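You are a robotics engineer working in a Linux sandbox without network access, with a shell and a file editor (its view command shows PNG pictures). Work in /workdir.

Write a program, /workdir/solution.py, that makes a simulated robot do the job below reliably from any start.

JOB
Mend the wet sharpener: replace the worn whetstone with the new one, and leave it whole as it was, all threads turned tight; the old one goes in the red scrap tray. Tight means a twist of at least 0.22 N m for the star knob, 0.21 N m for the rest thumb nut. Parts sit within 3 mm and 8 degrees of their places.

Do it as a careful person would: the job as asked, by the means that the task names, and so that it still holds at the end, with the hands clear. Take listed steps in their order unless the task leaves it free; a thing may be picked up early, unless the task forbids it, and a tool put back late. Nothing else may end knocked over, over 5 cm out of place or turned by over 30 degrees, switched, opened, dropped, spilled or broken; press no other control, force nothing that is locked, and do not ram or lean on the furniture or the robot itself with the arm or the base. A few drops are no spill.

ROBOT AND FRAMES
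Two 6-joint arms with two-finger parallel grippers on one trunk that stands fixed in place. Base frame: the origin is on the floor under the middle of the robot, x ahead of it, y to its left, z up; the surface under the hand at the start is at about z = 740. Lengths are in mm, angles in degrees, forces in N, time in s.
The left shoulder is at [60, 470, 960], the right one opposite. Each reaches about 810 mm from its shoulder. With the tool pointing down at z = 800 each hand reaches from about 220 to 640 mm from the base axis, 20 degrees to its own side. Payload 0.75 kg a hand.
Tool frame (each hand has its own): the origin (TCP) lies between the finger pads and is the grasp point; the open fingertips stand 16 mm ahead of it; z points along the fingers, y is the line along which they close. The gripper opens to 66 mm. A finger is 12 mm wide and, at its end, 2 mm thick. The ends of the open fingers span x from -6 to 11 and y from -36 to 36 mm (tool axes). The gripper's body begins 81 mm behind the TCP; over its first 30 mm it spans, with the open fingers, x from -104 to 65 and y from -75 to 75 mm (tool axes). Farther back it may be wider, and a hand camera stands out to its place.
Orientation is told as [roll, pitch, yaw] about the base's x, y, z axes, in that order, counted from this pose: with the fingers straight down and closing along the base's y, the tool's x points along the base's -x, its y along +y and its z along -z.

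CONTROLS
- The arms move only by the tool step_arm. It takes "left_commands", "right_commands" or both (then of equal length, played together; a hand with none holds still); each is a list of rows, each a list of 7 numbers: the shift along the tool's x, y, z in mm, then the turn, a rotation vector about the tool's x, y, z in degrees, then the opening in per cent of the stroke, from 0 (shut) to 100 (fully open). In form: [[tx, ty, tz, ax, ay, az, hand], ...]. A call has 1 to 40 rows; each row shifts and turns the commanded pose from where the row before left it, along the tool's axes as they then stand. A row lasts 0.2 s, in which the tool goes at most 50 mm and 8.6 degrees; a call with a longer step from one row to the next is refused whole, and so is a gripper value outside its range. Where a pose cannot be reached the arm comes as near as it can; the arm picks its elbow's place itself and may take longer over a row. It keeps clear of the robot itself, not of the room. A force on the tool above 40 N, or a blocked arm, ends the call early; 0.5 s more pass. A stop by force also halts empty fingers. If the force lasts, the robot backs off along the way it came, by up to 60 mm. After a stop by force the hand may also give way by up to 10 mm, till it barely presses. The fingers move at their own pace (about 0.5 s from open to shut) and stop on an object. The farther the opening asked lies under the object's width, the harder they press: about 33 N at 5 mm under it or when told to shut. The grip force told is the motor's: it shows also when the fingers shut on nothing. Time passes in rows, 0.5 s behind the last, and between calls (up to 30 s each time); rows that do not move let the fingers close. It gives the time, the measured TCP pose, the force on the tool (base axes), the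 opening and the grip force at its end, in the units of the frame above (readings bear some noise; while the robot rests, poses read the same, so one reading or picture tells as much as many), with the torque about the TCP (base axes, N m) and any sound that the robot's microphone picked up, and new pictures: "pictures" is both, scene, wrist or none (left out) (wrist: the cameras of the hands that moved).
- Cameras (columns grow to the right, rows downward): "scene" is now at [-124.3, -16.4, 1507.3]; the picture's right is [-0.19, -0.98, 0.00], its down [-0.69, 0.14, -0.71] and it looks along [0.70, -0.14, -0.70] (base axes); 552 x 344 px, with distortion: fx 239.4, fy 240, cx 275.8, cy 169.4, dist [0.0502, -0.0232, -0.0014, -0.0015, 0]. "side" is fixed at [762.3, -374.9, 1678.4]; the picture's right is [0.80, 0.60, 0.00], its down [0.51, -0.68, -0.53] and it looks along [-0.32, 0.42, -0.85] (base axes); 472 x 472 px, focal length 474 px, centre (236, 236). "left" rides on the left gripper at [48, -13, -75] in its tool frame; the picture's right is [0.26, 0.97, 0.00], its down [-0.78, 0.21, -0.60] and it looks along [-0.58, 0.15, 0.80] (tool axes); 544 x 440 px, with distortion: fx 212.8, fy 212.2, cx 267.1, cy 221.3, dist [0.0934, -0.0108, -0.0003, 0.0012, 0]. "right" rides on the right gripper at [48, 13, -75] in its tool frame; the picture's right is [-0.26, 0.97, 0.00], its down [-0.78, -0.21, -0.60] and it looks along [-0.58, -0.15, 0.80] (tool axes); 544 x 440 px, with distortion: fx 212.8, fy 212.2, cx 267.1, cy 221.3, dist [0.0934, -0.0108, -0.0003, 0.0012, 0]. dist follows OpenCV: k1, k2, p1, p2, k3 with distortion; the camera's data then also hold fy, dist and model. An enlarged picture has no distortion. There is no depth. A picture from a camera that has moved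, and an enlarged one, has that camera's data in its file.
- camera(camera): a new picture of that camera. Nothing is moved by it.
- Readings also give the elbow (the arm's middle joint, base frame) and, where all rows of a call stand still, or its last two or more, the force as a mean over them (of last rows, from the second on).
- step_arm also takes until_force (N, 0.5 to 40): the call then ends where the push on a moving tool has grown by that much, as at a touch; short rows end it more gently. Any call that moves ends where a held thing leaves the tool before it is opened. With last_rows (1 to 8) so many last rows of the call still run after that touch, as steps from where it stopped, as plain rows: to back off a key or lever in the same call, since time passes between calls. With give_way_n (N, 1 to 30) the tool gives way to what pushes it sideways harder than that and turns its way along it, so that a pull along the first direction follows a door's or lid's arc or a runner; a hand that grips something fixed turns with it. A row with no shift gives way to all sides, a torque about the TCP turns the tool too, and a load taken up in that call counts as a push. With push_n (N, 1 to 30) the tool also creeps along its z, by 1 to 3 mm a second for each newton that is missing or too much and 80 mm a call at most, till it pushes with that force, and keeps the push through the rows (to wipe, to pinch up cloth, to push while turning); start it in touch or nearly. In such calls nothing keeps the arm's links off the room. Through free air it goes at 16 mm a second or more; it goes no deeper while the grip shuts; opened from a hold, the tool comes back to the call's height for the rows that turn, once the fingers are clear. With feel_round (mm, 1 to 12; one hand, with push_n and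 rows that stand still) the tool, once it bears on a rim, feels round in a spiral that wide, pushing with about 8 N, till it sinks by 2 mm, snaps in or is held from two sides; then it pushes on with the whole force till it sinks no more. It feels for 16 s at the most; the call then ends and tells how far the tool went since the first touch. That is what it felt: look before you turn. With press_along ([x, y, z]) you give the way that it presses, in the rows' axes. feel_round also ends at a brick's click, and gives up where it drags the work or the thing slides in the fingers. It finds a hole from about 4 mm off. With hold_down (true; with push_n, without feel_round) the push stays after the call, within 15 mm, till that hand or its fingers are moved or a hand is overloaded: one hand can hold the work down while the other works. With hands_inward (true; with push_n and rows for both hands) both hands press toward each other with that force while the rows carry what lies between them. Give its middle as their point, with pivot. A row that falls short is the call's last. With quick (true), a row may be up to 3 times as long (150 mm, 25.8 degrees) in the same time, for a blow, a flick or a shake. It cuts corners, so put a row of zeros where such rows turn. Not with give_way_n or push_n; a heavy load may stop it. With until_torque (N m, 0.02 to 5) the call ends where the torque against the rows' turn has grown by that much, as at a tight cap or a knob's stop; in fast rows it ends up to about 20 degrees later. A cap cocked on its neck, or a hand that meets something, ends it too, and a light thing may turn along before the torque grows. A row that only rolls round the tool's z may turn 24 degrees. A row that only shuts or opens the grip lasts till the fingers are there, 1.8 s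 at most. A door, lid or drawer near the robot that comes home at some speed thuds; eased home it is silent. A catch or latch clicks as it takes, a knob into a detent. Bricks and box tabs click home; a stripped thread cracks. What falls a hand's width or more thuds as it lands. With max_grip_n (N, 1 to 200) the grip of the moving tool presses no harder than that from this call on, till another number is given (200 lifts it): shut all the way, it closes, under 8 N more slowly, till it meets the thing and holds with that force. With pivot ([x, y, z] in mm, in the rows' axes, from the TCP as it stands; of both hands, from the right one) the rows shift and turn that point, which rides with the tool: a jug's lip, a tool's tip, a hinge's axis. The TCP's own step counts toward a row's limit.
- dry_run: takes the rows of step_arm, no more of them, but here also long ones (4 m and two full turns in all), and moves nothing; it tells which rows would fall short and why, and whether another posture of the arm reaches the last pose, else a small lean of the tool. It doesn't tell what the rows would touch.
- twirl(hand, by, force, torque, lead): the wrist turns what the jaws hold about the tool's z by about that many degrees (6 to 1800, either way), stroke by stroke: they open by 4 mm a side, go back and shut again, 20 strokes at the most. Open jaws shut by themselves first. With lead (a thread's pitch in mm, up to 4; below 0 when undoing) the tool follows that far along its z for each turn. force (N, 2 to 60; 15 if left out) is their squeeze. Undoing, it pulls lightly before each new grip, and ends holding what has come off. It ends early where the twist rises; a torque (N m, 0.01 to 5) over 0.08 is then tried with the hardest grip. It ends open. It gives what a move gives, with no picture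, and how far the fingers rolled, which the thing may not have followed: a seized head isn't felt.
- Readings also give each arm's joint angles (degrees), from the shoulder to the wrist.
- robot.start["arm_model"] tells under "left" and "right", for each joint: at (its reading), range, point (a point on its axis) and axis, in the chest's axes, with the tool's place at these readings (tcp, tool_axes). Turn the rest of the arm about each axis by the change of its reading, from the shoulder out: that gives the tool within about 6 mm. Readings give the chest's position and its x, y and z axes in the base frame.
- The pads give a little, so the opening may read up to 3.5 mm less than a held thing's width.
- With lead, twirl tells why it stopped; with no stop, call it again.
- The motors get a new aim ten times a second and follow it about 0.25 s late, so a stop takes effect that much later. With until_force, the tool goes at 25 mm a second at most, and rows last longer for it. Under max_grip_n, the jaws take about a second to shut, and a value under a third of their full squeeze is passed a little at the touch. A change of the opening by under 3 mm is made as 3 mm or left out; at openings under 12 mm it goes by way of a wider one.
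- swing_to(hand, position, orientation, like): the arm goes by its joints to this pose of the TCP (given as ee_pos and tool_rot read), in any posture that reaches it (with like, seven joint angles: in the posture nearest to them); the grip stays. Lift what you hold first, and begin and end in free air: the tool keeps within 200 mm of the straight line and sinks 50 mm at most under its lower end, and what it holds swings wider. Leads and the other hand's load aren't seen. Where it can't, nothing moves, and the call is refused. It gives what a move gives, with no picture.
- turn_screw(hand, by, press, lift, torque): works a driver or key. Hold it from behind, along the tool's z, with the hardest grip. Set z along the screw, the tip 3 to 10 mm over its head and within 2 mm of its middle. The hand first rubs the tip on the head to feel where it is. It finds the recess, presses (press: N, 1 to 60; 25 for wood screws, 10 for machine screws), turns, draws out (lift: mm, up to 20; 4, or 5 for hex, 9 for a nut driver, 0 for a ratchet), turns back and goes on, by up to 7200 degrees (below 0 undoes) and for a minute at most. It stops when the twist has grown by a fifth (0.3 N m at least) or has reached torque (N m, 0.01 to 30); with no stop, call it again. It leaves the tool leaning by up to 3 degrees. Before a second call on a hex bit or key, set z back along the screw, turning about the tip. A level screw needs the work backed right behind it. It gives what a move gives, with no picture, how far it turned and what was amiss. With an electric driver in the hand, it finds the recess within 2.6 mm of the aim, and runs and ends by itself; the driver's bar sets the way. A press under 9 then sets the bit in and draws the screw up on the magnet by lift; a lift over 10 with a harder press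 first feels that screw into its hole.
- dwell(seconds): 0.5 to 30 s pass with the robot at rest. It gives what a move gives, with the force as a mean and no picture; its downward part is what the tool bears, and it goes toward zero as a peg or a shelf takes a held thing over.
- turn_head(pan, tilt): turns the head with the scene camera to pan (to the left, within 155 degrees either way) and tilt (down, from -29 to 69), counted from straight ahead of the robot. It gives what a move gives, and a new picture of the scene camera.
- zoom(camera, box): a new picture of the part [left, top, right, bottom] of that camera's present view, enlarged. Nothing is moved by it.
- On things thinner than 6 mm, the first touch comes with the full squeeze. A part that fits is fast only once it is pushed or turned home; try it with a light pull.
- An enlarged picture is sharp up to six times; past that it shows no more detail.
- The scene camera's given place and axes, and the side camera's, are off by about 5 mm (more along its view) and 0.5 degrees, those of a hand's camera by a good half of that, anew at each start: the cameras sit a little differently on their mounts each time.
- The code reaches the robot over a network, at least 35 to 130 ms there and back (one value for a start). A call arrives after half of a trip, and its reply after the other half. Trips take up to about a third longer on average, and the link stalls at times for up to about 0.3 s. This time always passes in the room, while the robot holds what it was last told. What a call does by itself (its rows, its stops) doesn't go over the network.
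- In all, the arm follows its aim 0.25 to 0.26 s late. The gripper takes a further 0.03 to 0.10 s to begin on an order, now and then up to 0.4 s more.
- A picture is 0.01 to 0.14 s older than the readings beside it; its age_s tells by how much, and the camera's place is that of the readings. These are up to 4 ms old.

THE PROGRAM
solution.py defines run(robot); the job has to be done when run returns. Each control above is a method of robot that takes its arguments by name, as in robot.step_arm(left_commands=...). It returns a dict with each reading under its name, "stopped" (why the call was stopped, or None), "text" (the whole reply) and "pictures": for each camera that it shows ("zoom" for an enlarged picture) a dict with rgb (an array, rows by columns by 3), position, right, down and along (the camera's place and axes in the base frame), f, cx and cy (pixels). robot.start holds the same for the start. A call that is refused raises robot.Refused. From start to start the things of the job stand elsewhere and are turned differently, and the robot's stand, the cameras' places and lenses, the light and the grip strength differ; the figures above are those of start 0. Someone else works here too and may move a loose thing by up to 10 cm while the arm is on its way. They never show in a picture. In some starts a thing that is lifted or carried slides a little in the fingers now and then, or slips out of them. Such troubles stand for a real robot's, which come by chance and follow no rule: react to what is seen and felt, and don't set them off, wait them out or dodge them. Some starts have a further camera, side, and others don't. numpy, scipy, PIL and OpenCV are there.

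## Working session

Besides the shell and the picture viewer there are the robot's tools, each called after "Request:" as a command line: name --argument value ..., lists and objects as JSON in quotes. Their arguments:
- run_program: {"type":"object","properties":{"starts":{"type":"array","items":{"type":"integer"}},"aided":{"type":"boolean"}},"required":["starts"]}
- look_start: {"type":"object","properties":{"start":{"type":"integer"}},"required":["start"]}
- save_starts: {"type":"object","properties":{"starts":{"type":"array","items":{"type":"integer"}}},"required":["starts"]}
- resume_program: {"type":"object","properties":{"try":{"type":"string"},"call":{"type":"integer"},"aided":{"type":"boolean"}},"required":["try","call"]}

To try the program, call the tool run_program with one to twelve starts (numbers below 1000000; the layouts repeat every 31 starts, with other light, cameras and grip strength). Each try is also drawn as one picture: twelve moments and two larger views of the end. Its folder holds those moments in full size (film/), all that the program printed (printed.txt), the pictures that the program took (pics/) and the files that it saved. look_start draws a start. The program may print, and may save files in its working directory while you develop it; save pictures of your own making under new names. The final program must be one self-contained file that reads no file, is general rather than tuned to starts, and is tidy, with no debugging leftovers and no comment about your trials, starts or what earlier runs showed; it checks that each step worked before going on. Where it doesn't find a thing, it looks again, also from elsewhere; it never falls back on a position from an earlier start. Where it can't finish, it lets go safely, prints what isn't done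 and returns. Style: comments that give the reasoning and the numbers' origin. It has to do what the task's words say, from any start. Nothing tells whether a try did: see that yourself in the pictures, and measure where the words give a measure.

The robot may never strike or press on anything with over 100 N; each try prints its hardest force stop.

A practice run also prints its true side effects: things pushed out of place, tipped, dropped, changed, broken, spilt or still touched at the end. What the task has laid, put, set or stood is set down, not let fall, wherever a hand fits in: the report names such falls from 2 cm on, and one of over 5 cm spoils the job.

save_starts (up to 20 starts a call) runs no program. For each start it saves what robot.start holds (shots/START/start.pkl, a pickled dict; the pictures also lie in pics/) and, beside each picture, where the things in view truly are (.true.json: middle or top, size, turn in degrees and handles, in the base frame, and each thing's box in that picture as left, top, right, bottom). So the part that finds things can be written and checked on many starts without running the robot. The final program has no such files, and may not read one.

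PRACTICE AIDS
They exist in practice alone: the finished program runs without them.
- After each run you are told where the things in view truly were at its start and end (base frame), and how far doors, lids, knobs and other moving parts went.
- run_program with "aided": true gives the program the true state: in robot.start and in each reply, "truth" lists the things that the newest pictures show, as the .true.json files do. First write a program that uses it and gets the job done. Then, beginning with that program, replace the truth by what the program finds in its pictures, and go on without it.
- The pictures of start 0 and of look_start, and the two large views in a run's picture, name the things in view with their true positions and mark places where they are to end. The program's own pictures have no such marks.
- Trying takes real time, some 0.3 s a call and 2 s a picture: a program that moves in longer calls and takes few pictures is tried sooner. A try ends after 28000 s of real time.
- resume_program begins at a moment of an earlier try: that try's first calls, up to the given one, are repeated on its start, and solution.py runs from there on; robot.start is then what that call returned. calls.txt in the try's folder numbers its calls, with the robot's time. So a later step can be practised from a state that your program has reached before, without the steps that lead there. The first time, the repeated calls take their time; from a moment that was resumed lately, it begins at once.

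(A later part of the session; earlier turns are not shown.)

View /workdir/v/a.png

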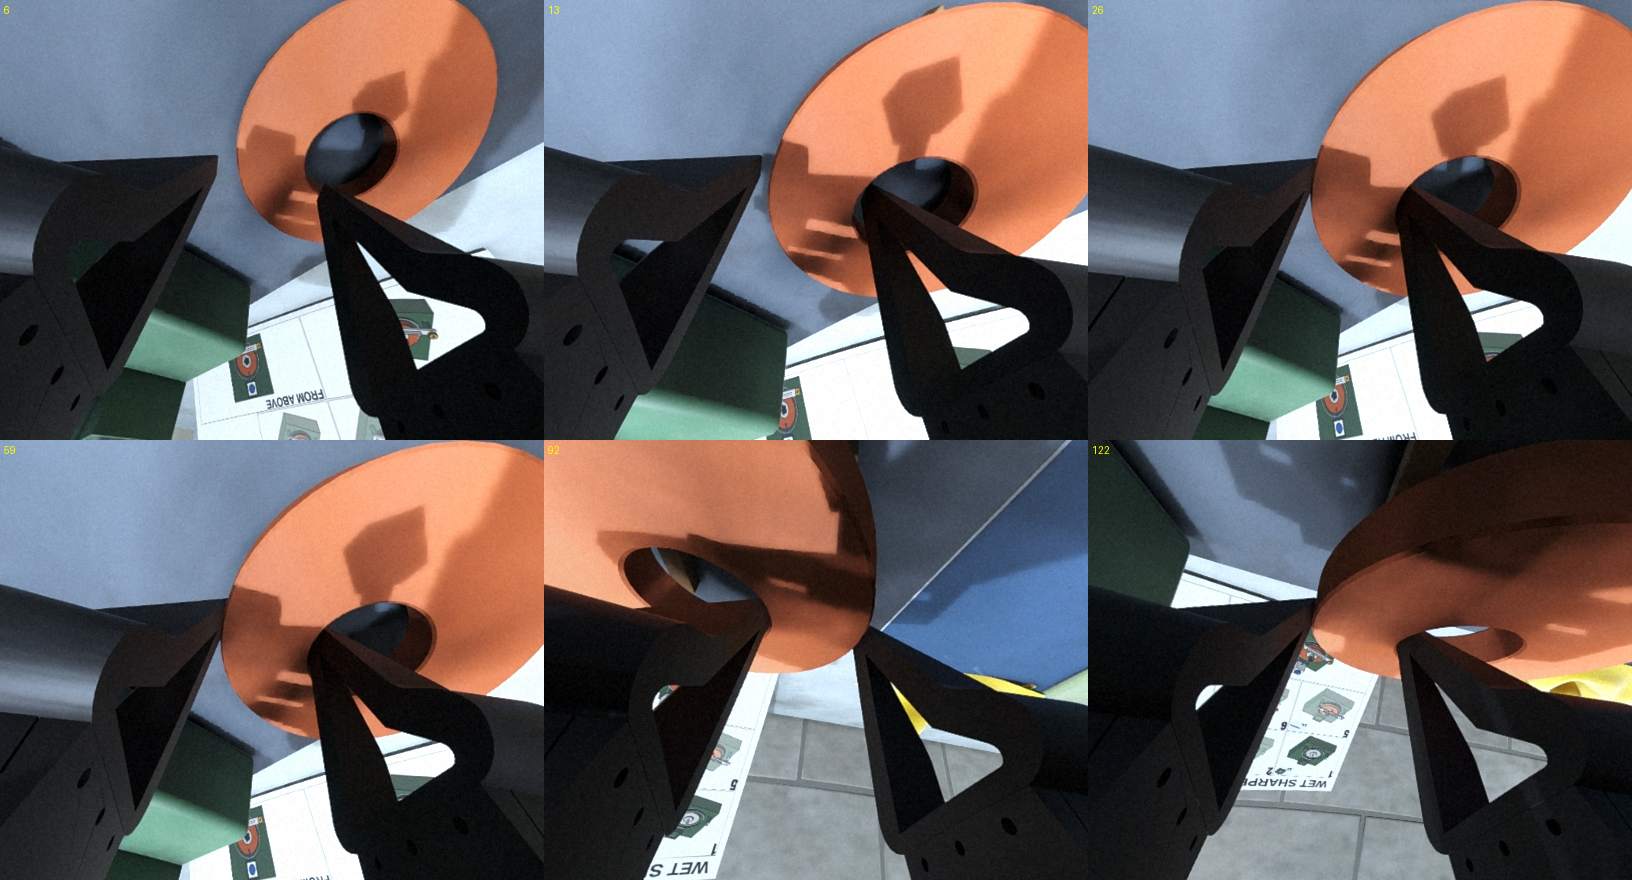

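```bash
cd /workdir && ls -la . src dev && wc -l src/* dev/* && cat src/1_geometry.py src/2_shapes.py
```

```text
.:
total 84
drwxr-xr-x  9 agent agent  4096 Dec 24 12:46 .
drwxr-xr-x 22 root  root   4096 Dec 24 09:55 ..
drwxr-xr-x  2 agent agent  4096 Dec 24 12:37 dev
-rwxr-xr-x  1 agent agent    95 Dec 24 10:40 mk.sh
-rw-r--r--  1 agent agent   635 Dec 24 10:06 mont.py
drwxr-xr-x  2 agent agent  4096 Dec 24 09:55 pics
drwxr-xr-x 27 agent agent  4096 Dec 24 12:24 runs
-rw-r--r--  1 agent agent   475 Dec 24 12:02 sheet.py
drwxr-xr-x 42 agent agent  4096 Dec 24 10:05 shots
-rw-r--r--  1 agent agent 29884 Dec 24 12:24 solution.py
drwxr-xr-x  2 agent agent  4096 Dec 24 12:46 src
drwxr-xr-x  3 agent agent  4096 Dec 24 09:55 start0
-rw-r--r--  1 agent agent   619 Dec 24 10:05 summ.py
drwxr-xr-x  2 agent agent  4096 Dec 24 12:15 v

dev:
total 101996
drwxr-xr-x 2 agent agent     4096 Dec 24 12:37 .
drwxr-xr-x 9 agent agent     4096 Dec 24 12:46 ..
-rw-r--r-- 1 agent agent     1391 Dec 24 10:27 D.pkl
-rw-r--r-- 1 agent agent      326 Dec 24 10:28 F.pkl
-rw-r--r-- 1 agent agent      326 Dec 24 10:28 F2.pkl
-rw-r--r-- 1 agent agent    14112 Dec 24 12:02 arm1.py
-rw-r--r-- 1 agent agent     3067 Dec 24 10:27 ba.py
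-rw-r--r-- 1 agent agent      986 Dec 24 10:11 base0.py
-rw-r--r-- 1 agent agent     1244 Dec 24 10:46 e1.py
-rw-r--r-- 1 agent agent     1246 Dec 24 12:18 e10.py
-rw-r--r-- 1 agent agent     1520 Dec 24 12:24 e11.py
-rw-r--r-- 1 agent agent     1327 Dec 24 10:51 e2.py
-rw-r--r-- 1 agent agent      519 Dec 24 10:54 e3.py
-rw-r--r-- 1 agent agent     1301 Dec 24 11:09 e4.py
-rw-r--r-- 1 agent agent     1175 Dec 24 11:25 e5.py
-rw-r--r-- 1 agent agent     1184 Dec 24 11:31 e6.py
-rw-r--r-- 1 agent agent     1053 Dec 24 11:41 e7.py
-rw-r--r-- 1 agent agent      920 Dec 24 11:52 e8.py
-rw-r--r-- 1 agent agent     1082 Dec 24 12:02 e9.py
-rw-r--r-- 1 agent agent      598 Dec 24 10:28 fing0.py
-rw-r--r-- 1 agent agent 52041814 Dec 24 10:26 fit0.pkl
-rw-r--r-- 1 agent agent 52074647 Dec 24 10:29 fit1.pkl
-rw-r--r-- 1 agent agent     1639 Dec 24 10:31 kin.py
-rw-r--r-- 1 agent agent     2091 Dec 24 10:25 model0.py
-rw-r--r-- 1 agent agent     8203 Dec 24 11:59 state_knob.pkl
-rw-r--r-- 1 agent agent     8203 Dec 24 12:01 state_knob2.pkl
-rw-r--r-- 1 agent agent     8010 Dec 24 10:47 state_nut.pkl
-rw-r--r-- 1 agent agent     8071 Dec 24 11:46 state_nut10.pkl
-rw-r--r-- 1 agent agent     8079 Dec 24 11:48 state_nut11.pkl
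-rw-r--r-- 1 agent agent     8010 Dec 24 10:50 state_nut2.pkl
-rw-r--r-- 1 agent agent     8003 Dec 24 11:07 state_nut3.pkl
-rw-r--r-- 1 agent agent     8003 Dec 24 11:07 state_nut4.pkl
-rw-r--r-- 1 agent agent     8045 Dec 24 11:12 state_nut5.pkl
-rw-r--r-- 1 agent agent     8045 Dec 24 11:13 state_nut6.pkl
-rw-r--r-- 1 agent agent     8045 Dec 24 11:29 state_nut7.pkl
-rw-r--r-- 1 agent agent     8078 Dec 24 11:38 state_nut8.pkl
-rw-r--r-- 1 agent agent     8078 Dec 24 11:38 state_nut9.pkl
-rw-r--r-- 1 agent agent     8196 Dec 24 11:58 state_rest.pkl
-rw-r--r-- 1 agent agent     8230 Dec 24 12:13 state_stone.pkl
-rw-r--r-- 1 agent agent     8238 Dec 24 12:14 state_stone2.pkl
-rw-r--r-- 1 agent agent     8231 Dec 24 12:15 state_stone3.pkl
-rw-r--r-- 1 agent agent     1468 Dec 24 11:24 t1.py
-rw-r--r-- 1 agent agent     1265 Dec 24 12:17 t2.py
-rw-r--r-- 1 agent agent     1407 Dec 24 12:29 t3.py
-rw-r--r-- 1 agent agent     1565 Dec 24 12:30 t4.py
-rw-r--r-- 1 agent agent     2374 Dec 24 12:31 t5.py
-rw-r--r-- 1 agent agent     2210 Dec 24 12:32 t6.py
-rw-r--r-- 1 agent agent     1136 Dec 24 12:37 t7.py
-rw-r--r-- 1 agent agent     2283 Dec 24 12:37 t8.py
-rw-r--r-- 1 agent agent     1833 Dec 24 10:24 vis0.py
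-rw-r--r-- 1 agent agent     9794 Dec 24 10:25 vis1.py

src:
total 36
drwxr-xr-x 2 agent agent  4096 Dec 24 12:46 .
drwxr-xr-x 9 agent agent  4096 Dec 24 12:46 ..
-rw-r--r-- 1 agent agent  3851 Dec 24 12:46 1_geometry.py
-rw-r--r-- 1 agent agent 10642 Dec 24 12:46 2_shapes.py
-rw-r--r-- 1 agent agent 10116 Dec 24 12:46 3_vision.py
      124 src/1_geometry.py
      239 src/2_shapes.py
      184 src/3_vision.py
       51 dev/D.pkl
        9 dev/F.pkl
        8 dev/F2.pkl
      225 dev/arm1.py
       53 dev/ba.py
       17 dev/base0.py
       24 dev/e1.py
       19 dev/e10.py
       29 dev/e11.py
       23 dev/e2.py
        8 dev/e3.py
       21 dev/e4.py
       21 dev/e5.py
       24 dev/e6.py
       20 dev/e7.py
       10 dev/e8.py
       14 dev/e9.py
       11 dev/fing0.py
   450915 dev/fit0.pkl
   451058 dev/fit1.pkl
       37 dev/kin.py
       24 dev/model0.py
       38 dev/state_knob.pkl
       39 dev/state_knob2.pkl
       29 dev/state_nut.pkl
       31 dev/state_nut10.pkl
       31 dev/state_nut11.pkl
       37 dev/state_nut2.pkl
       31 dev/state_nut3.pkl
       28 dev/state_nut4.pkl
       34 dev/state_nut5.pkl
       24 dev/state_nut6.pkl
       31 dev/state_nut7.pkl
       31 dev/state_nut8.pkl
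       31 dev/state_nut9.pkl
       56 dev/state_rest.pkl
       41 dev/state_stone.pkl
       33 dev/state_stone2.pkl
       34 dev/state_stone3.pkl
       20 dev/t1.py
       21 dev/t2.py
       21 dev/t3.py
       19 dev/t4.py
       29 dev/t5.py
       33 dev/t6.py
       16 dev/t7.py
       28 dev/t8.py
       37 dev/vis0.py
      181 dev/vis1.py
   904152 total
"""Replace the worn whetstone of the wet sharpener with the new one.

The sharpener comes apart from the top: drip feeder, two thumb nuts, tool rest, star knob and
flange are laid on its board, the worn stone goes into the tray, and the new stone and the other
parts go back in reverse order, as the leaflet shows.

The fits leave one or two millimetres, and the arms' readings are off by far more than that. So
all places come from the cameras: outline models of the sharpener and its parts are matched to the
edges in the pictures. The match of the sharpener calibrates the hand that took the picture; the
match of a part tells where it lies, or how it sits between the fingers.

Lengths are in mm, angles in degrees, forces in N and torques in N m. A pose is a 4 x 4 matrix,
and is given in the sharpener's frame unless said otherwise: the origin lies on the board's top
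under the spindle, x points to the drip feeder, y to the left and z up.
"""
from collections import namedtuple

import cv2
import numpy as np
from scipy.spatial import ConvexHull


class Trouble(Exception):
    """A step went wrong in a way that a fresh attempt may put right."""


class GiveUp(Exception):
    """The job cannot be carried on."""


# ------------------------------------------------------------------------------------- geometry

EX, EY, EZ = np.eye(3)
ORIGIN = np.zeros(3)
DOWN = np.diag([-1.0, 1.0, -1.0])       # the tool's axes at roll, pitch and yaw zero


def length(v):
    return np.linalg.norm(v, axis=-1)


def unit(v):
    v = np.asarray(v, float)
    return v / np.maximum(length(v), 1e-9)[..., None]


def turn(vector):
    """The rotation matrix of a rotation vector."""
    return cv2.Rodrigues(np.radians(np.asarray(vector, float)))[0]


def turn_vector(R):
    """The rotation vector of a rotation matrix."""
    skew = np.array([R[2, 1] - R[1, 2], R[0, 2] - R[2, 0], R[1, 0] - R[0, 1]]) / 2
    return unit(skew) * np.degrees(np.arctan2(length(skew), (np.trace(R) - 1) / 2))


def frame(R=np.eye(3), place=ORIGIN):
    T = np.eye(4)
    T[:3, :3], T[:3, 3] = R, place
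    return T


def at(x=0, y=0, z=0, yaw=0):
    """The pose of an upright thing."""
    return frame(turn(yaw * EZ), (x, y, z))


def down(place, yaw=0, pitch=0):
    """The pose of a tool that points down; pitch leans the hand to its camera's side."""
    return frame(turn(yaw * EZ) @ turn(-pitch * EY) @ DOWN, place)


def up(T, by):
    return at(z=by) @ T


def inverse(T):
    return frame(T[:3, :3].T, -T[:3, :3].T @ T[:3, 3])


def apply(T, points):
    return np.asarray(points, float) @ T[:3, :3].T + T[:3, 3]


def shifted(T, change, pivot):
    """T, shifted by change[:3] and turned about the pivot by change[3:]."""
    R = turn(change[3:])
    return frame(R, pivot + change[:3] - R @ pivot) @ T


def offset(T, reference, point=ORIGIN):
    """The shift (of a point that rides with the pose) and the turn from the reference to T."""
    return np.r_[apply(T, point) - apply(reference, point),
                 turn_vector(T[:3, :3] @ reference[:3, :3].T)]


def heading(v):
    return np.degrees(np.arctan2(v[1], v[0]))


def tilt(T):
    return np.degrees(np.arccos(min(1.0, abs(T[2, 2]))))


def spaced(low, high, step):
    """Even steps, none longer than step, from low to high."""
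    return np.linspace(low, high, int(np.ceil((high - low) / step)) + 1)


def lattice(*axes):
    return np.stack(np.meshgrid(*axes, indexing="ij"), -1).reshape(-1, len(axes))


def variances(*spreads):
    return np.diag(np.square(np.hstack(spreads).astype(float)))


def kalman(state, covariance, slope, residual, noise):
    """A state and its covariance after a measurement that differs by residual."""
    gain = covariance @ slope.T @ np.linalg.inv(slope @ covariance @ slope.T + noise)
    return state + gain @ residual, covariance - gain @ slope @ covariance


# --------------------------------------------------------------------------------------- shapes
# A shape tells which of its edges face an eye, which lines of sight it blocks and which ground it
# covers. Edges are rows of 12 numbers: a point, the edge's direction, the outward direction and
# a tone, which is how the shape's colour differs from its background's (a direction in Lab).
# Going by colour differences rather than colours makes the match indifferent to light and cast.

ANY = (0, 0, 0)
DARK, BRIGHT = (-1, 0, 0), (1, 0, 0)
GREEN, BLUE, RED = (0, -1, 0), (0, 0, -1), (0, 0.9, 0.45)
ORANGE, BRASS = (0.1, 0.7, 0.7), (0.3, 0, 0.95)
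BLACK_ON_GREEN = (-0.7, 0.7, 0)


def edge_rows(points, along, outward, tone, keep=slice(None)):
    columns = [np.broadcast_to(c, points.shape) for c in (points, along, outward, tone)]
    return np.hstack(columns)[keep]


def straight_edge(a, b, outward, tone, step):
    count = max(1, int(length(b - a) / step))
    shares = (np.arange(count) + 0.5) / count
    return edge_rows(a + shares[:, None] * (b - a), unit(b - a), outward, tone)


def compass(radius, step):
    """Angles round a circle, about step apart on it, and the outward direction at each."""
    count = max(15, int(2 * np.pi * radius / step))
    angles = (np.arange(count) + 0.5) * 2 * np.pi / count
    return angles, np.stack([np.cos(angles), np.sin(angles), np.zeros(count)], 1)


def slab_span(eye, sights, low, high):
    """The shares of the lines of sight at which they enter and leave the range low to high."""
    sights = np.where(np.abs(sights) < 1e-9, 1e-9, sights)
    a, b = (low - eye) / sights, (high - eye) / sights
    return np.minimum(a, b), np.maximum(a, b)


def tube_span(eye, sights, radius):
    """As slab_span, for an endless tube round the z axis."""
    square = length(sights[:, :2]) ** 2 + 1e-12
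    middle = -(sights[:, :2] @ eye[:2]) / square
    room = middle ** 2 - (eye[:2] @ eye[:2] - radius ** 2) / square
    half = np.sqrt(np.maximum(room, 0))
    return np.where(room > 0, middle - half, 9.0), np.where(room > 0, middle + half, -9.0)


class Round:
    """An upright cylinder or ring. show names the edges that are sharp enough to match:
    top, far (the top's far half), foot, side, bore and floor (the bore's lower end)."""

    def __init__(self, radius, z, place=(0, 0), bore=0, tone=ANY, show=""):
        self.radius, self.bore, self.tone, self.show = radius, bore, tone, show.split()
        self.bottom, self.top = z
        self.axis = np.array([*place, 0.0])
        self.middle = self.axis + self.top * EZ

    def edges(self, eye, step):
        eye = eye - self.axis
        for name in self.show:
            if name == "side":
                yield from self.sides(eye, step)
                continue
            radius, sign = (self.bore, -1) if name in ("bore", "floor") else (self.radius, 1)
            _, out = compass(radius, step)
            rim, along = self.axis + radius * out, np.cross(EZ, out)
            facing = sign * (out @ eye - radius) > 0
            if name in ("foot", "floor"):
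                yield edge_rows(rim + self.bottom * EZ, along, -EZ, self.tone, facing)
            else:
                # Where the wall faces the eye, the top borders on the shape's own colour.
                tone = np.where(facing[:, None], 0, self.tone)
                keep = ~facing if name == "far" else slice(None)
                yield edge_rows(rim + self.top * EZ, along, sign * out, tone, keep)

    def sides(self, eye, step):
        distance = length(eye[:2])
        if distance > 1.3 * self.radius:
            for sign in (-1, 1):
                angle = np.arctan2(eye[1], eye[0]) + sign * np.arccos(self.radius / distance)
                out = np.array([np.cos(angle), np.sin(angle), 0])
                foot = self.axis + self.radius * out
                yield straight_edge(foot + (self.bottom + 0.5) * EZ, foot + (self.top - 0.5) * EZ,
                                    out, self.tone, step)

    def hides(self, eye, sights, grow):
        eye = eye - self.axis
        a, b = slab_span(eye[2], sights[:, 2], self.bottom - grow, self.top + grow)
        c, d = tube_span(eye, sights, self.radius + grow)
        enter, leave = np.maximum(np.maximum(a, c), 0), np.minimum(np.minimum(b, d), 1)
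        if not self.bore:
            return enter < leave
        c, d = tube_span(eye, sights, self.bore - grow)
        return (enter < leave) & ((enter < c) | (d < leave))

    def covers(self, points):
        distance = np.hypot(points[:, 0] - self.axis[0], points[:, 1] - self.axis[1])
        return (distance <= self.radius) & (distance >= self.bore)


class Star(Round):
    """An upright prism whose radius swells five times round by the height of its lobes."""

    def __init__(self, radius, lobe, z, tone):
        super().__init__(radius, z, tone=tone)
        self.lobe = lobe

    def edges(self, eye, step):
        angles, out = compass(self.radius, step)
        radius = (self.radius + self.lobe * np.cos(5 * angles))[:, None]
        swell = (-5 * self.lobe * np.sin(5 * angles))[:, None]
        rim, along = radius * out, unit(radius * np.cross(EZ, out) + swell * out)
        normal = np.cross(along, EZ)
        facing = (normal * (eye - rim)).sum(1) > 0
        yield edge_rows(rim + self.top * EZ, along, normal, self.tone, ~facing)
        yield edge_rows(rim + self.bottom * EZ, along, -EZ, self.tone, facing)

    def hides(self, eye, sights, grow):
        # The shape's own edges (grow < 0) can only be hidden by its core.
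        core = Round(self.radius + np.sign(grow) * self.lobe, (self.bottom, self.top))
        return core.hides(eye, sights, grow)


class Spot:
    """A flat round patch that differs in tone from what surrounds it."""

    def __init__(self, radius, z, tone, place=(0, 0)):
        self.radius, self.top, self.tone, self.middle = radius, z, tone, np.array([*place, z])

    def edges(self, eye, step):
        _, out = compass(self.radius, step)
        yield edge_rows(self.middle + self.radius * out, np.cross(EZ, out), out, self.tone)

    def hides(self, eye, sights, grow):
        return np.zeros(len(sights), bool)

    def covers(self, points):
        return np.zeros(len(points), bool)


class Block:
    """A box with edges rounded by soft. show names those to match: top, side and foot where they
    are on the outline, and with crease also where both their faces are in view."""

    def __init__(self, x, y, z, soft=0, tone=ANY, show=""):
        self.low, self.high = np.array([x, y, z], float).T
        self.soft, self.tone, self.show = soft, tone, show.split()
        self.middle, self.top = (self.low + self.high) / 2, z[1]

    def edges(self, eye, step):
        half = (self.high - self.low) / 2 - self.soft
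        for axis in range(3):
            along, across, over = np.roll(np.eye(3), -axis, 0)
            for u, v in ((a * across, b * over) for a in (-1, 1) for b in (-1, 1)):
                if ("foot", "side", "top")[int((u + v)[2]) + 1] in self.show:
                    middle, run = self.middle + (u + v) * half, along * half
                    for normal, outward, tone in self.rims(eye - middle, u, v):
                        rim = middle + self.soft * normal
                        yield straight_edge(rim - run, rim + run, outward, tone, step)

    def rims(self, eye, u, v):
        """How the rounded edge between the faces that look along u and v shows to the eye."""
        a, b = eye @ u, eye @ v
        if min(a, b) > self.soft:
            if "crease" in self.show:
                yield unit(u + v), u, ANY
            return
        graze = np.arccos(min(1.0, self.soft / max(np.hypot(a, b), 1e-9)))
        for angle in (np.arctan2(b, a) - graze, np.arctan2(b, a) + graze):
            if np.cos(angle) > 0 and np.sin(angle) > 0:
                normal = np.cos(angle) * u + np.sin(angle) * v
                yield normal, normal, self.tone

    def hides(self, eye, sights, grow):
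        inset = 0.42 * self.soft - grow         # 1 - 1 / sqrt(3): inside the rounded corners
        enter, leave = slab_span(eye, sights, self.low + inset, self.high - inset)
        return np.maximum(enter.max(1), 0) < np.minimum(leave.min(1), 1)

    def covers(self, points):
        return ((points[:, :2] >= self.low[:2]) & (points[:, :2] <= self.high[:2])).all(1)


class Hull:
    """A dark convex body, with some lines on it to match."""

    def __init__(self, corners, lines=()):
        self.middle, self.lines = np.mean(corners, 0), lines
        self.planes = ConvexHull(corners).equations

    def edges(self, eye, step):
        for a, b in self.lines:
            normal = unit(np.cross(b - a, eye - a))
            yield straight_edge(a, b, normal * np.sign(normal @ (a - self.middle)), DARK, step)

    def hides(self, eye, sights, grow):
        height = self.planes[:, :3] @ eye + self.planes[:, 3] - grow
        slope = sights @ self.planes[:, :3].T
        crossing = -height / np.where(np.abs(slope) < 1e-9, 1e-9, slope)
        return np.where(slope < 0, crossing, 0).max(1) < np.where(slope >= 0, crossing, 1).min(1)


class Body:
    """Shapes that move as one."""

    def __init__(self, shapes, pose=np.eye(4)):
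        self.shapes, self.pose = shapes, pose

    def moved(self, move):
        return Body(self.shapes, move @ self.pose)


class Relief:
    """A map of how high things stand on and round the board. The hands always come straight
    from above, so a hand that clears this map also has a free way there and back."""

    CELL = 2.0
    X, Y = spaced(-300, 400, CELL), spaced(-640, 640, CELL)

    def __init__(self, bodies, margin):
        """Everything counts as wider by the margin."""
        ground = lattice(self.X, self.Y, [0])
        heights = np.full(len(ground), float(TABLE))
        for body in bodies:
            local = apply(inverse(at(*body.pose[:3, 3], heading(body.pose[:, 0]))), ground)
            for shape in body.shapes:
                top = np.where(shape.covers(local), shape.top + body.pose[2, 3], TABLE)
                heights = np.maximum(heights, top)
        size = 2 * int(round(margin / self.CELL)) + 1
        disc = cv2.getStructuringElement(cv2.MORPH_ELLIPSE, (size, size))
        self.heights = cv2.dilate(heights.reshape(len(self.X), len(self.Y)), disc)

    def under(self, points):
        cells = np.rint((points[:, :2] - (self.X[0], self.Y[0])) / self.CELL).astype(int)
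        return self.heights[tuple(np.clip(cells, 0, np.subtract(self.heights.shape, 1)).T)]

    def clearance(self, points):
        return (points[:, 2] - self.under(points)).min()
```

```bash
cd /workdir && cat src/3_vision.py
```

```text
# --------------------------------------------------------------------------------------- vision

# move: the rigid correction of the bodies; share, count: the edge points that found an edge in
# the picture; information: the inverse covariance of the correction.
Match = namedtuple("Match", "move share count information")


class View:
    """A picture with its camera. told is the camera's pose in the base frame as the robot gives
    it; pose is the best knowledge of it."""

    def __init__(self, picture):
        rgb = np.ascontiguousarray(picture["rgb"], np.float32) / 255
        self.lab = cv2.cvtColor(cv2.GaussianBlur(rgb, (0, 0), 0.7), cv2.COLOR_RGB2Lab)
        self.size = np.array(rgb.shape[1::-1])
        self.focal = np.array([picture["f"], picture.get("fy", picture["f"])])
        self.centre = np.array([picture["cx"], picture["cy"]]) - 0.5    # counts from pixel middles
        self.distortion = picture.get("dist", np.zeros(5))
        u, _, v = np.linalg.svd(np.transpose([picture[k] for k in ("right", "down", "along")]))
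        self.pose = self.told = frame(u @ v, picture["position"])

    @property
    def eye(self):
        return self.pose[:3, 3]

    def pixel_size(self, point):
        return length(point - self.eye) / self.focal[0]

    def project(self, points):
        local = (points - self.eye) @ self.pose[:3, :3]
        depth = np.maximum(local[..., 2], 1e-3)
        x, y = local[..., 0] / depth, local[..., 1] / depth
        square = np.minimum(x * x + y * y, 4.0)     # the lens polynomial folds back farther out
        k1, k2, p1, p2, k3 = self.distortion
        radial = 1 + square * (k1 + square * (k2 + square * k3))
        u = x * radial + 2 * p1 * x * y + p2 * (square + 2 * x * x)
        v = y * radial + 2 * p2 * x * y + p1 * (square + 2 * y * y)
        return np.stack([u, v], -1) * self.focal + self.centre

    def shows(self, points):
        pixels = self.project(points)
        ahead = unit(points - self.eye) @ self.pose[:3, 2] > 0.45
        return ahead & ((pixels > 3) & (pixels < self.size - 4)).all(-1)

    def gradients(self, blur):
        """The colour step across and down the picture, scaled to the height of a sharp edge."""
        lab = cv2.GaussianBlur(self.lab, (0, 0), blur)
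        return [cv2.Sobel(lab, -1, *order) / 8 * 2.5 * blur for order in ((1, 0), (0, 1))]


def hidden(eye, points, bodies, grow, short):
    """Which points lie behind the bodies, were these larger by grow. The last stretch (short) of
    each line of sight is left out, so that a thing doesn't hide what it merely touches."""
    sights = points - eye - short * unit(points - eye)
    result = np.zeros(len(points), bool)
    for body in bodies:
        local_eye, local_sights = apply(inverse(body.pose), eye), sights @ body.pose[:3, :3]
        for shape in body.shapes:
            result |= shape.hides(local_eye, local_sights, grow)
    return result


class Outline:
    """Points on the edges that the bodies show to a camera, some pixels (spacing) apart, each
    with its tone and with the outward normal of its edge in the picture. With others given, it
    holds only the points that are in the picture and not behind those."""

    def __init__(self, view, bodies, others=None, spacing=4.0):
        rows = [np.zeros((0, 12))]
        for body in bodies:
            eye, R = apply(inverse(body.pose), view.eye), body.pose[:3, :3]
            for shape in body.shapes:
                step = spacing * view.pixel_size(apply(body.pose, shape.middle))
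                rows += [np.hstack([apply(body.pose, e[:, :3]), e[:, 3:6] @ R.T, e[:, 6:9] @ R.T,
                                    e[:, 9:]]) for e in shape.edges(eye, step)]
        rows = np.vstack(rows)
        if others is not None:
            rows = rows[view.shows(rows[:, :3])]
            rows = rows[~hidden(view.eye, rows[:, :3], others, 0.7, 5)]
        rows = rows[~hidden(view.eye, rows[:, :3], bodies, -0.25, 0.3)]
        self.points, along, outward, self.tones = np.split(rows, 4, axis=1)
        self.pixels = view.project(self.points)
        self.tangents = unit(view.project(self.points + 0.1 * along) - self.pixels)
        normals = self.tangents[:, ::-1] * (1, -1)
        outward = view.project(self.points + 0.1 * outward) - self.pixels
        self.normals = normals * np.where((outward * normals).sum(1) < 0, -1, 1)[:, None]

    def contrast(self, steps):
        """How well the colour steps from outside to inside agree with the points' tones."""
        toned = np.maximum((steps * self.tones).sum(-1), 0)
        return np.where(self.tones.any(1), toned, length(steps))

    def nearby_edges(self, view, reach):
        """The four strongest edges within reach (pixels) of each point: their distance along the
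        normal, and a weight that is a half for a step of 6 in Lab. Steps under 2.5 are grain."""
        distances = np.arange(-reach - 2, reach + 2.1, 0.5)
        line = self.pixels + distances[:, None, None] * self.normals
        colours = np.mean([sample(view.lab, line + aside * self.tangents)
                           for aside in (-1.2, 0, 1.2)], 0)
        profile = self.contrast(colours[:-4] - colours[4:]).T
        before, middle, after = profile[:, :-2], profile[:, 1:-1], profile[:, 2:]
        height = np.where((middle > before) & (middle >= after) & (middle > 2.5), middle, 0)
        bend = np.minimum(before - 2 * middle + after, -1e-6)
        peak = np.where(height > 0, distances[3:-3] + 0.25 * (before - after) / bend, 0)
        best = np.argsort(-height, 1)[:, :4]
        peak, height = np.take_along_axis(peak, best, 1), np.take_along_axis(height, best, 1)
        return peak, height / (height + 6)

    def sway(self, view, pivot):
        """How far each point moves along its normal per mm of shift and per degree of turn."""
        shifts = np.transpose([((view.project(self.points + 0.01 * axis) - self.pixels)
                                * self.normals).sum(1) / 0.01 for axis in np.eye(3)])
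        return np.hstack([shifts, np.radians(np.cross(self.points - pivot, shifts))])

    def scores(self, view, gradients, placings):
        """For each placing of all the points: how well the picture's edges run through them."""
        right, below = (sample(g, view.project(placings), cv2.BORDER_CONSTANT) for g in gradients)
        across = -right * self.normals[:, :1] - below * self.normals[:, 1:]
        along = length(right * self.tangents[:, :1] + below * self.tangents[:, 1:])
        # An edge of any tone is met by chance more often, so it counts half.
        strength = self.contrast(across) * np.where(self.tones.any(1), 1, 0.5)
        strength = np.maximum(strength - along, 0)
        return (strength / (strength + 8)).mean(-1)


def sample(image, pixels, border=cv2.BORDER_REPLICATE):
    pixels = np.clip(pixels, -9, 9999).astype(np.float32)
    return cv2.remap(image, pixels[..., 0], pixels[..., 1], cv2.INTER_LINEAR, borderMode=border)


def match(view, bodies, others, pivot, covariance, reaches=(6, 3)):
    """Move the bodies, as far as the covariance (of shift and turn about the pivot) makes likely,
    so that their outline lies on the picture's edges. Each point pulls toward the edges near it,
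    ever more narrowly, so that shadows and strange edges lose their hold."""
    prior, move = np.linalg.inv(covariance), np.eye(4)
    for reach in reaches:
        outline = Outline(view, [body.moved(move) for body in bodies], others)
        if len(outline.points) < 8:
            return Match(np.eye(4), 0, 0, prior)
        distances, weights = outline.nearby_edges(view, reach)
        sway, change = outline.sway(view, apply(move, pivot)), np.zeros(6)
        pull_home = -prior @ offset(move, np.eye(4), pivot)
        for width in np.geomspace(reach / 2, 0.7, 7):
            near = weights * np.exp(-0.5 * ((distances - (sway @ change)[:, None]) / width) ** 2)
            # 0.15 stands for "none of these edges"; neighbours err alike, so four count as one.
            near /= (near.sum(1, keepdims=True) + 0.15) * 4 * width ** 2
            information = sway.T * near.sum(1) @ sway + prior
            change = np.linalg.solve(information, sway.T @ (near * distances).sum(1) + pull_home)
        move = shifted(move, change, apply(move, pivot))
    found = ((np.abs(distances - (sway @ change)[:, None]) < 1.2) & (weights > 0)).any(1)
    return Match(move, found.mean(), found.sum(), information)


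def best_move(view, bodies, others, moves, blur):
    """Of the given rigid moves, the one that lays the bodies' outline best on the picture."""
    outline = Outline(view, bodies, others, spacing=7)
    if not len(outline.points):
        return np.eye(4)
    moves = np.array(moves)
    placings = outline.points @ moves[:, :3, :3].transpose(0, 2, 1) + moves[:, None, :3, 3]
    return moves[outline.scores(view, view.gradients(blur), placings).argmax()]


def likely_poses(view, shapes, centre, span, yaws, support):
    """The best few upright poses for the shapes within span (in x and y) of the centre, best
    first. support gives the height at which they would stand at each place."""
    pixel, gradients, found = view.pixel_size(centre), view.gradients(1.4), []
    # The outline changes with the line of sight, so the area is split in tiles of 60 pixels.
    tiles = np.ceil(np.multiply(span, (2, 2)) / (60 * pixel))
    half = span / tiles
    shifts = lattice(*(spaced(-h, h, 2.5 * pixel) for h in half), [0])
    for tile in lattice(*((2 * np.arange(n) + 1 - n) * h for n, h in zip(tiles, half)), [0]):
        places = centre + tile + shifts
        places[:, 2] = support(places)
        if not view.shows(places).any():
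            continue
        middle = np.median(places, 0)
        for yaw in yaws:
            outline = Outline(view, [Body(shapes, at(*middle, yaw))], spacing=5)
            scores = outline.scores(view, gradients, outline.points + (places - middle)[:, None])
            found.append((scores.max(), at(*places[scores.argmax()], yaw)))
    return [pose for _, pose in sorted(found, key=lambda pair: -pair[0])[:6]]
```

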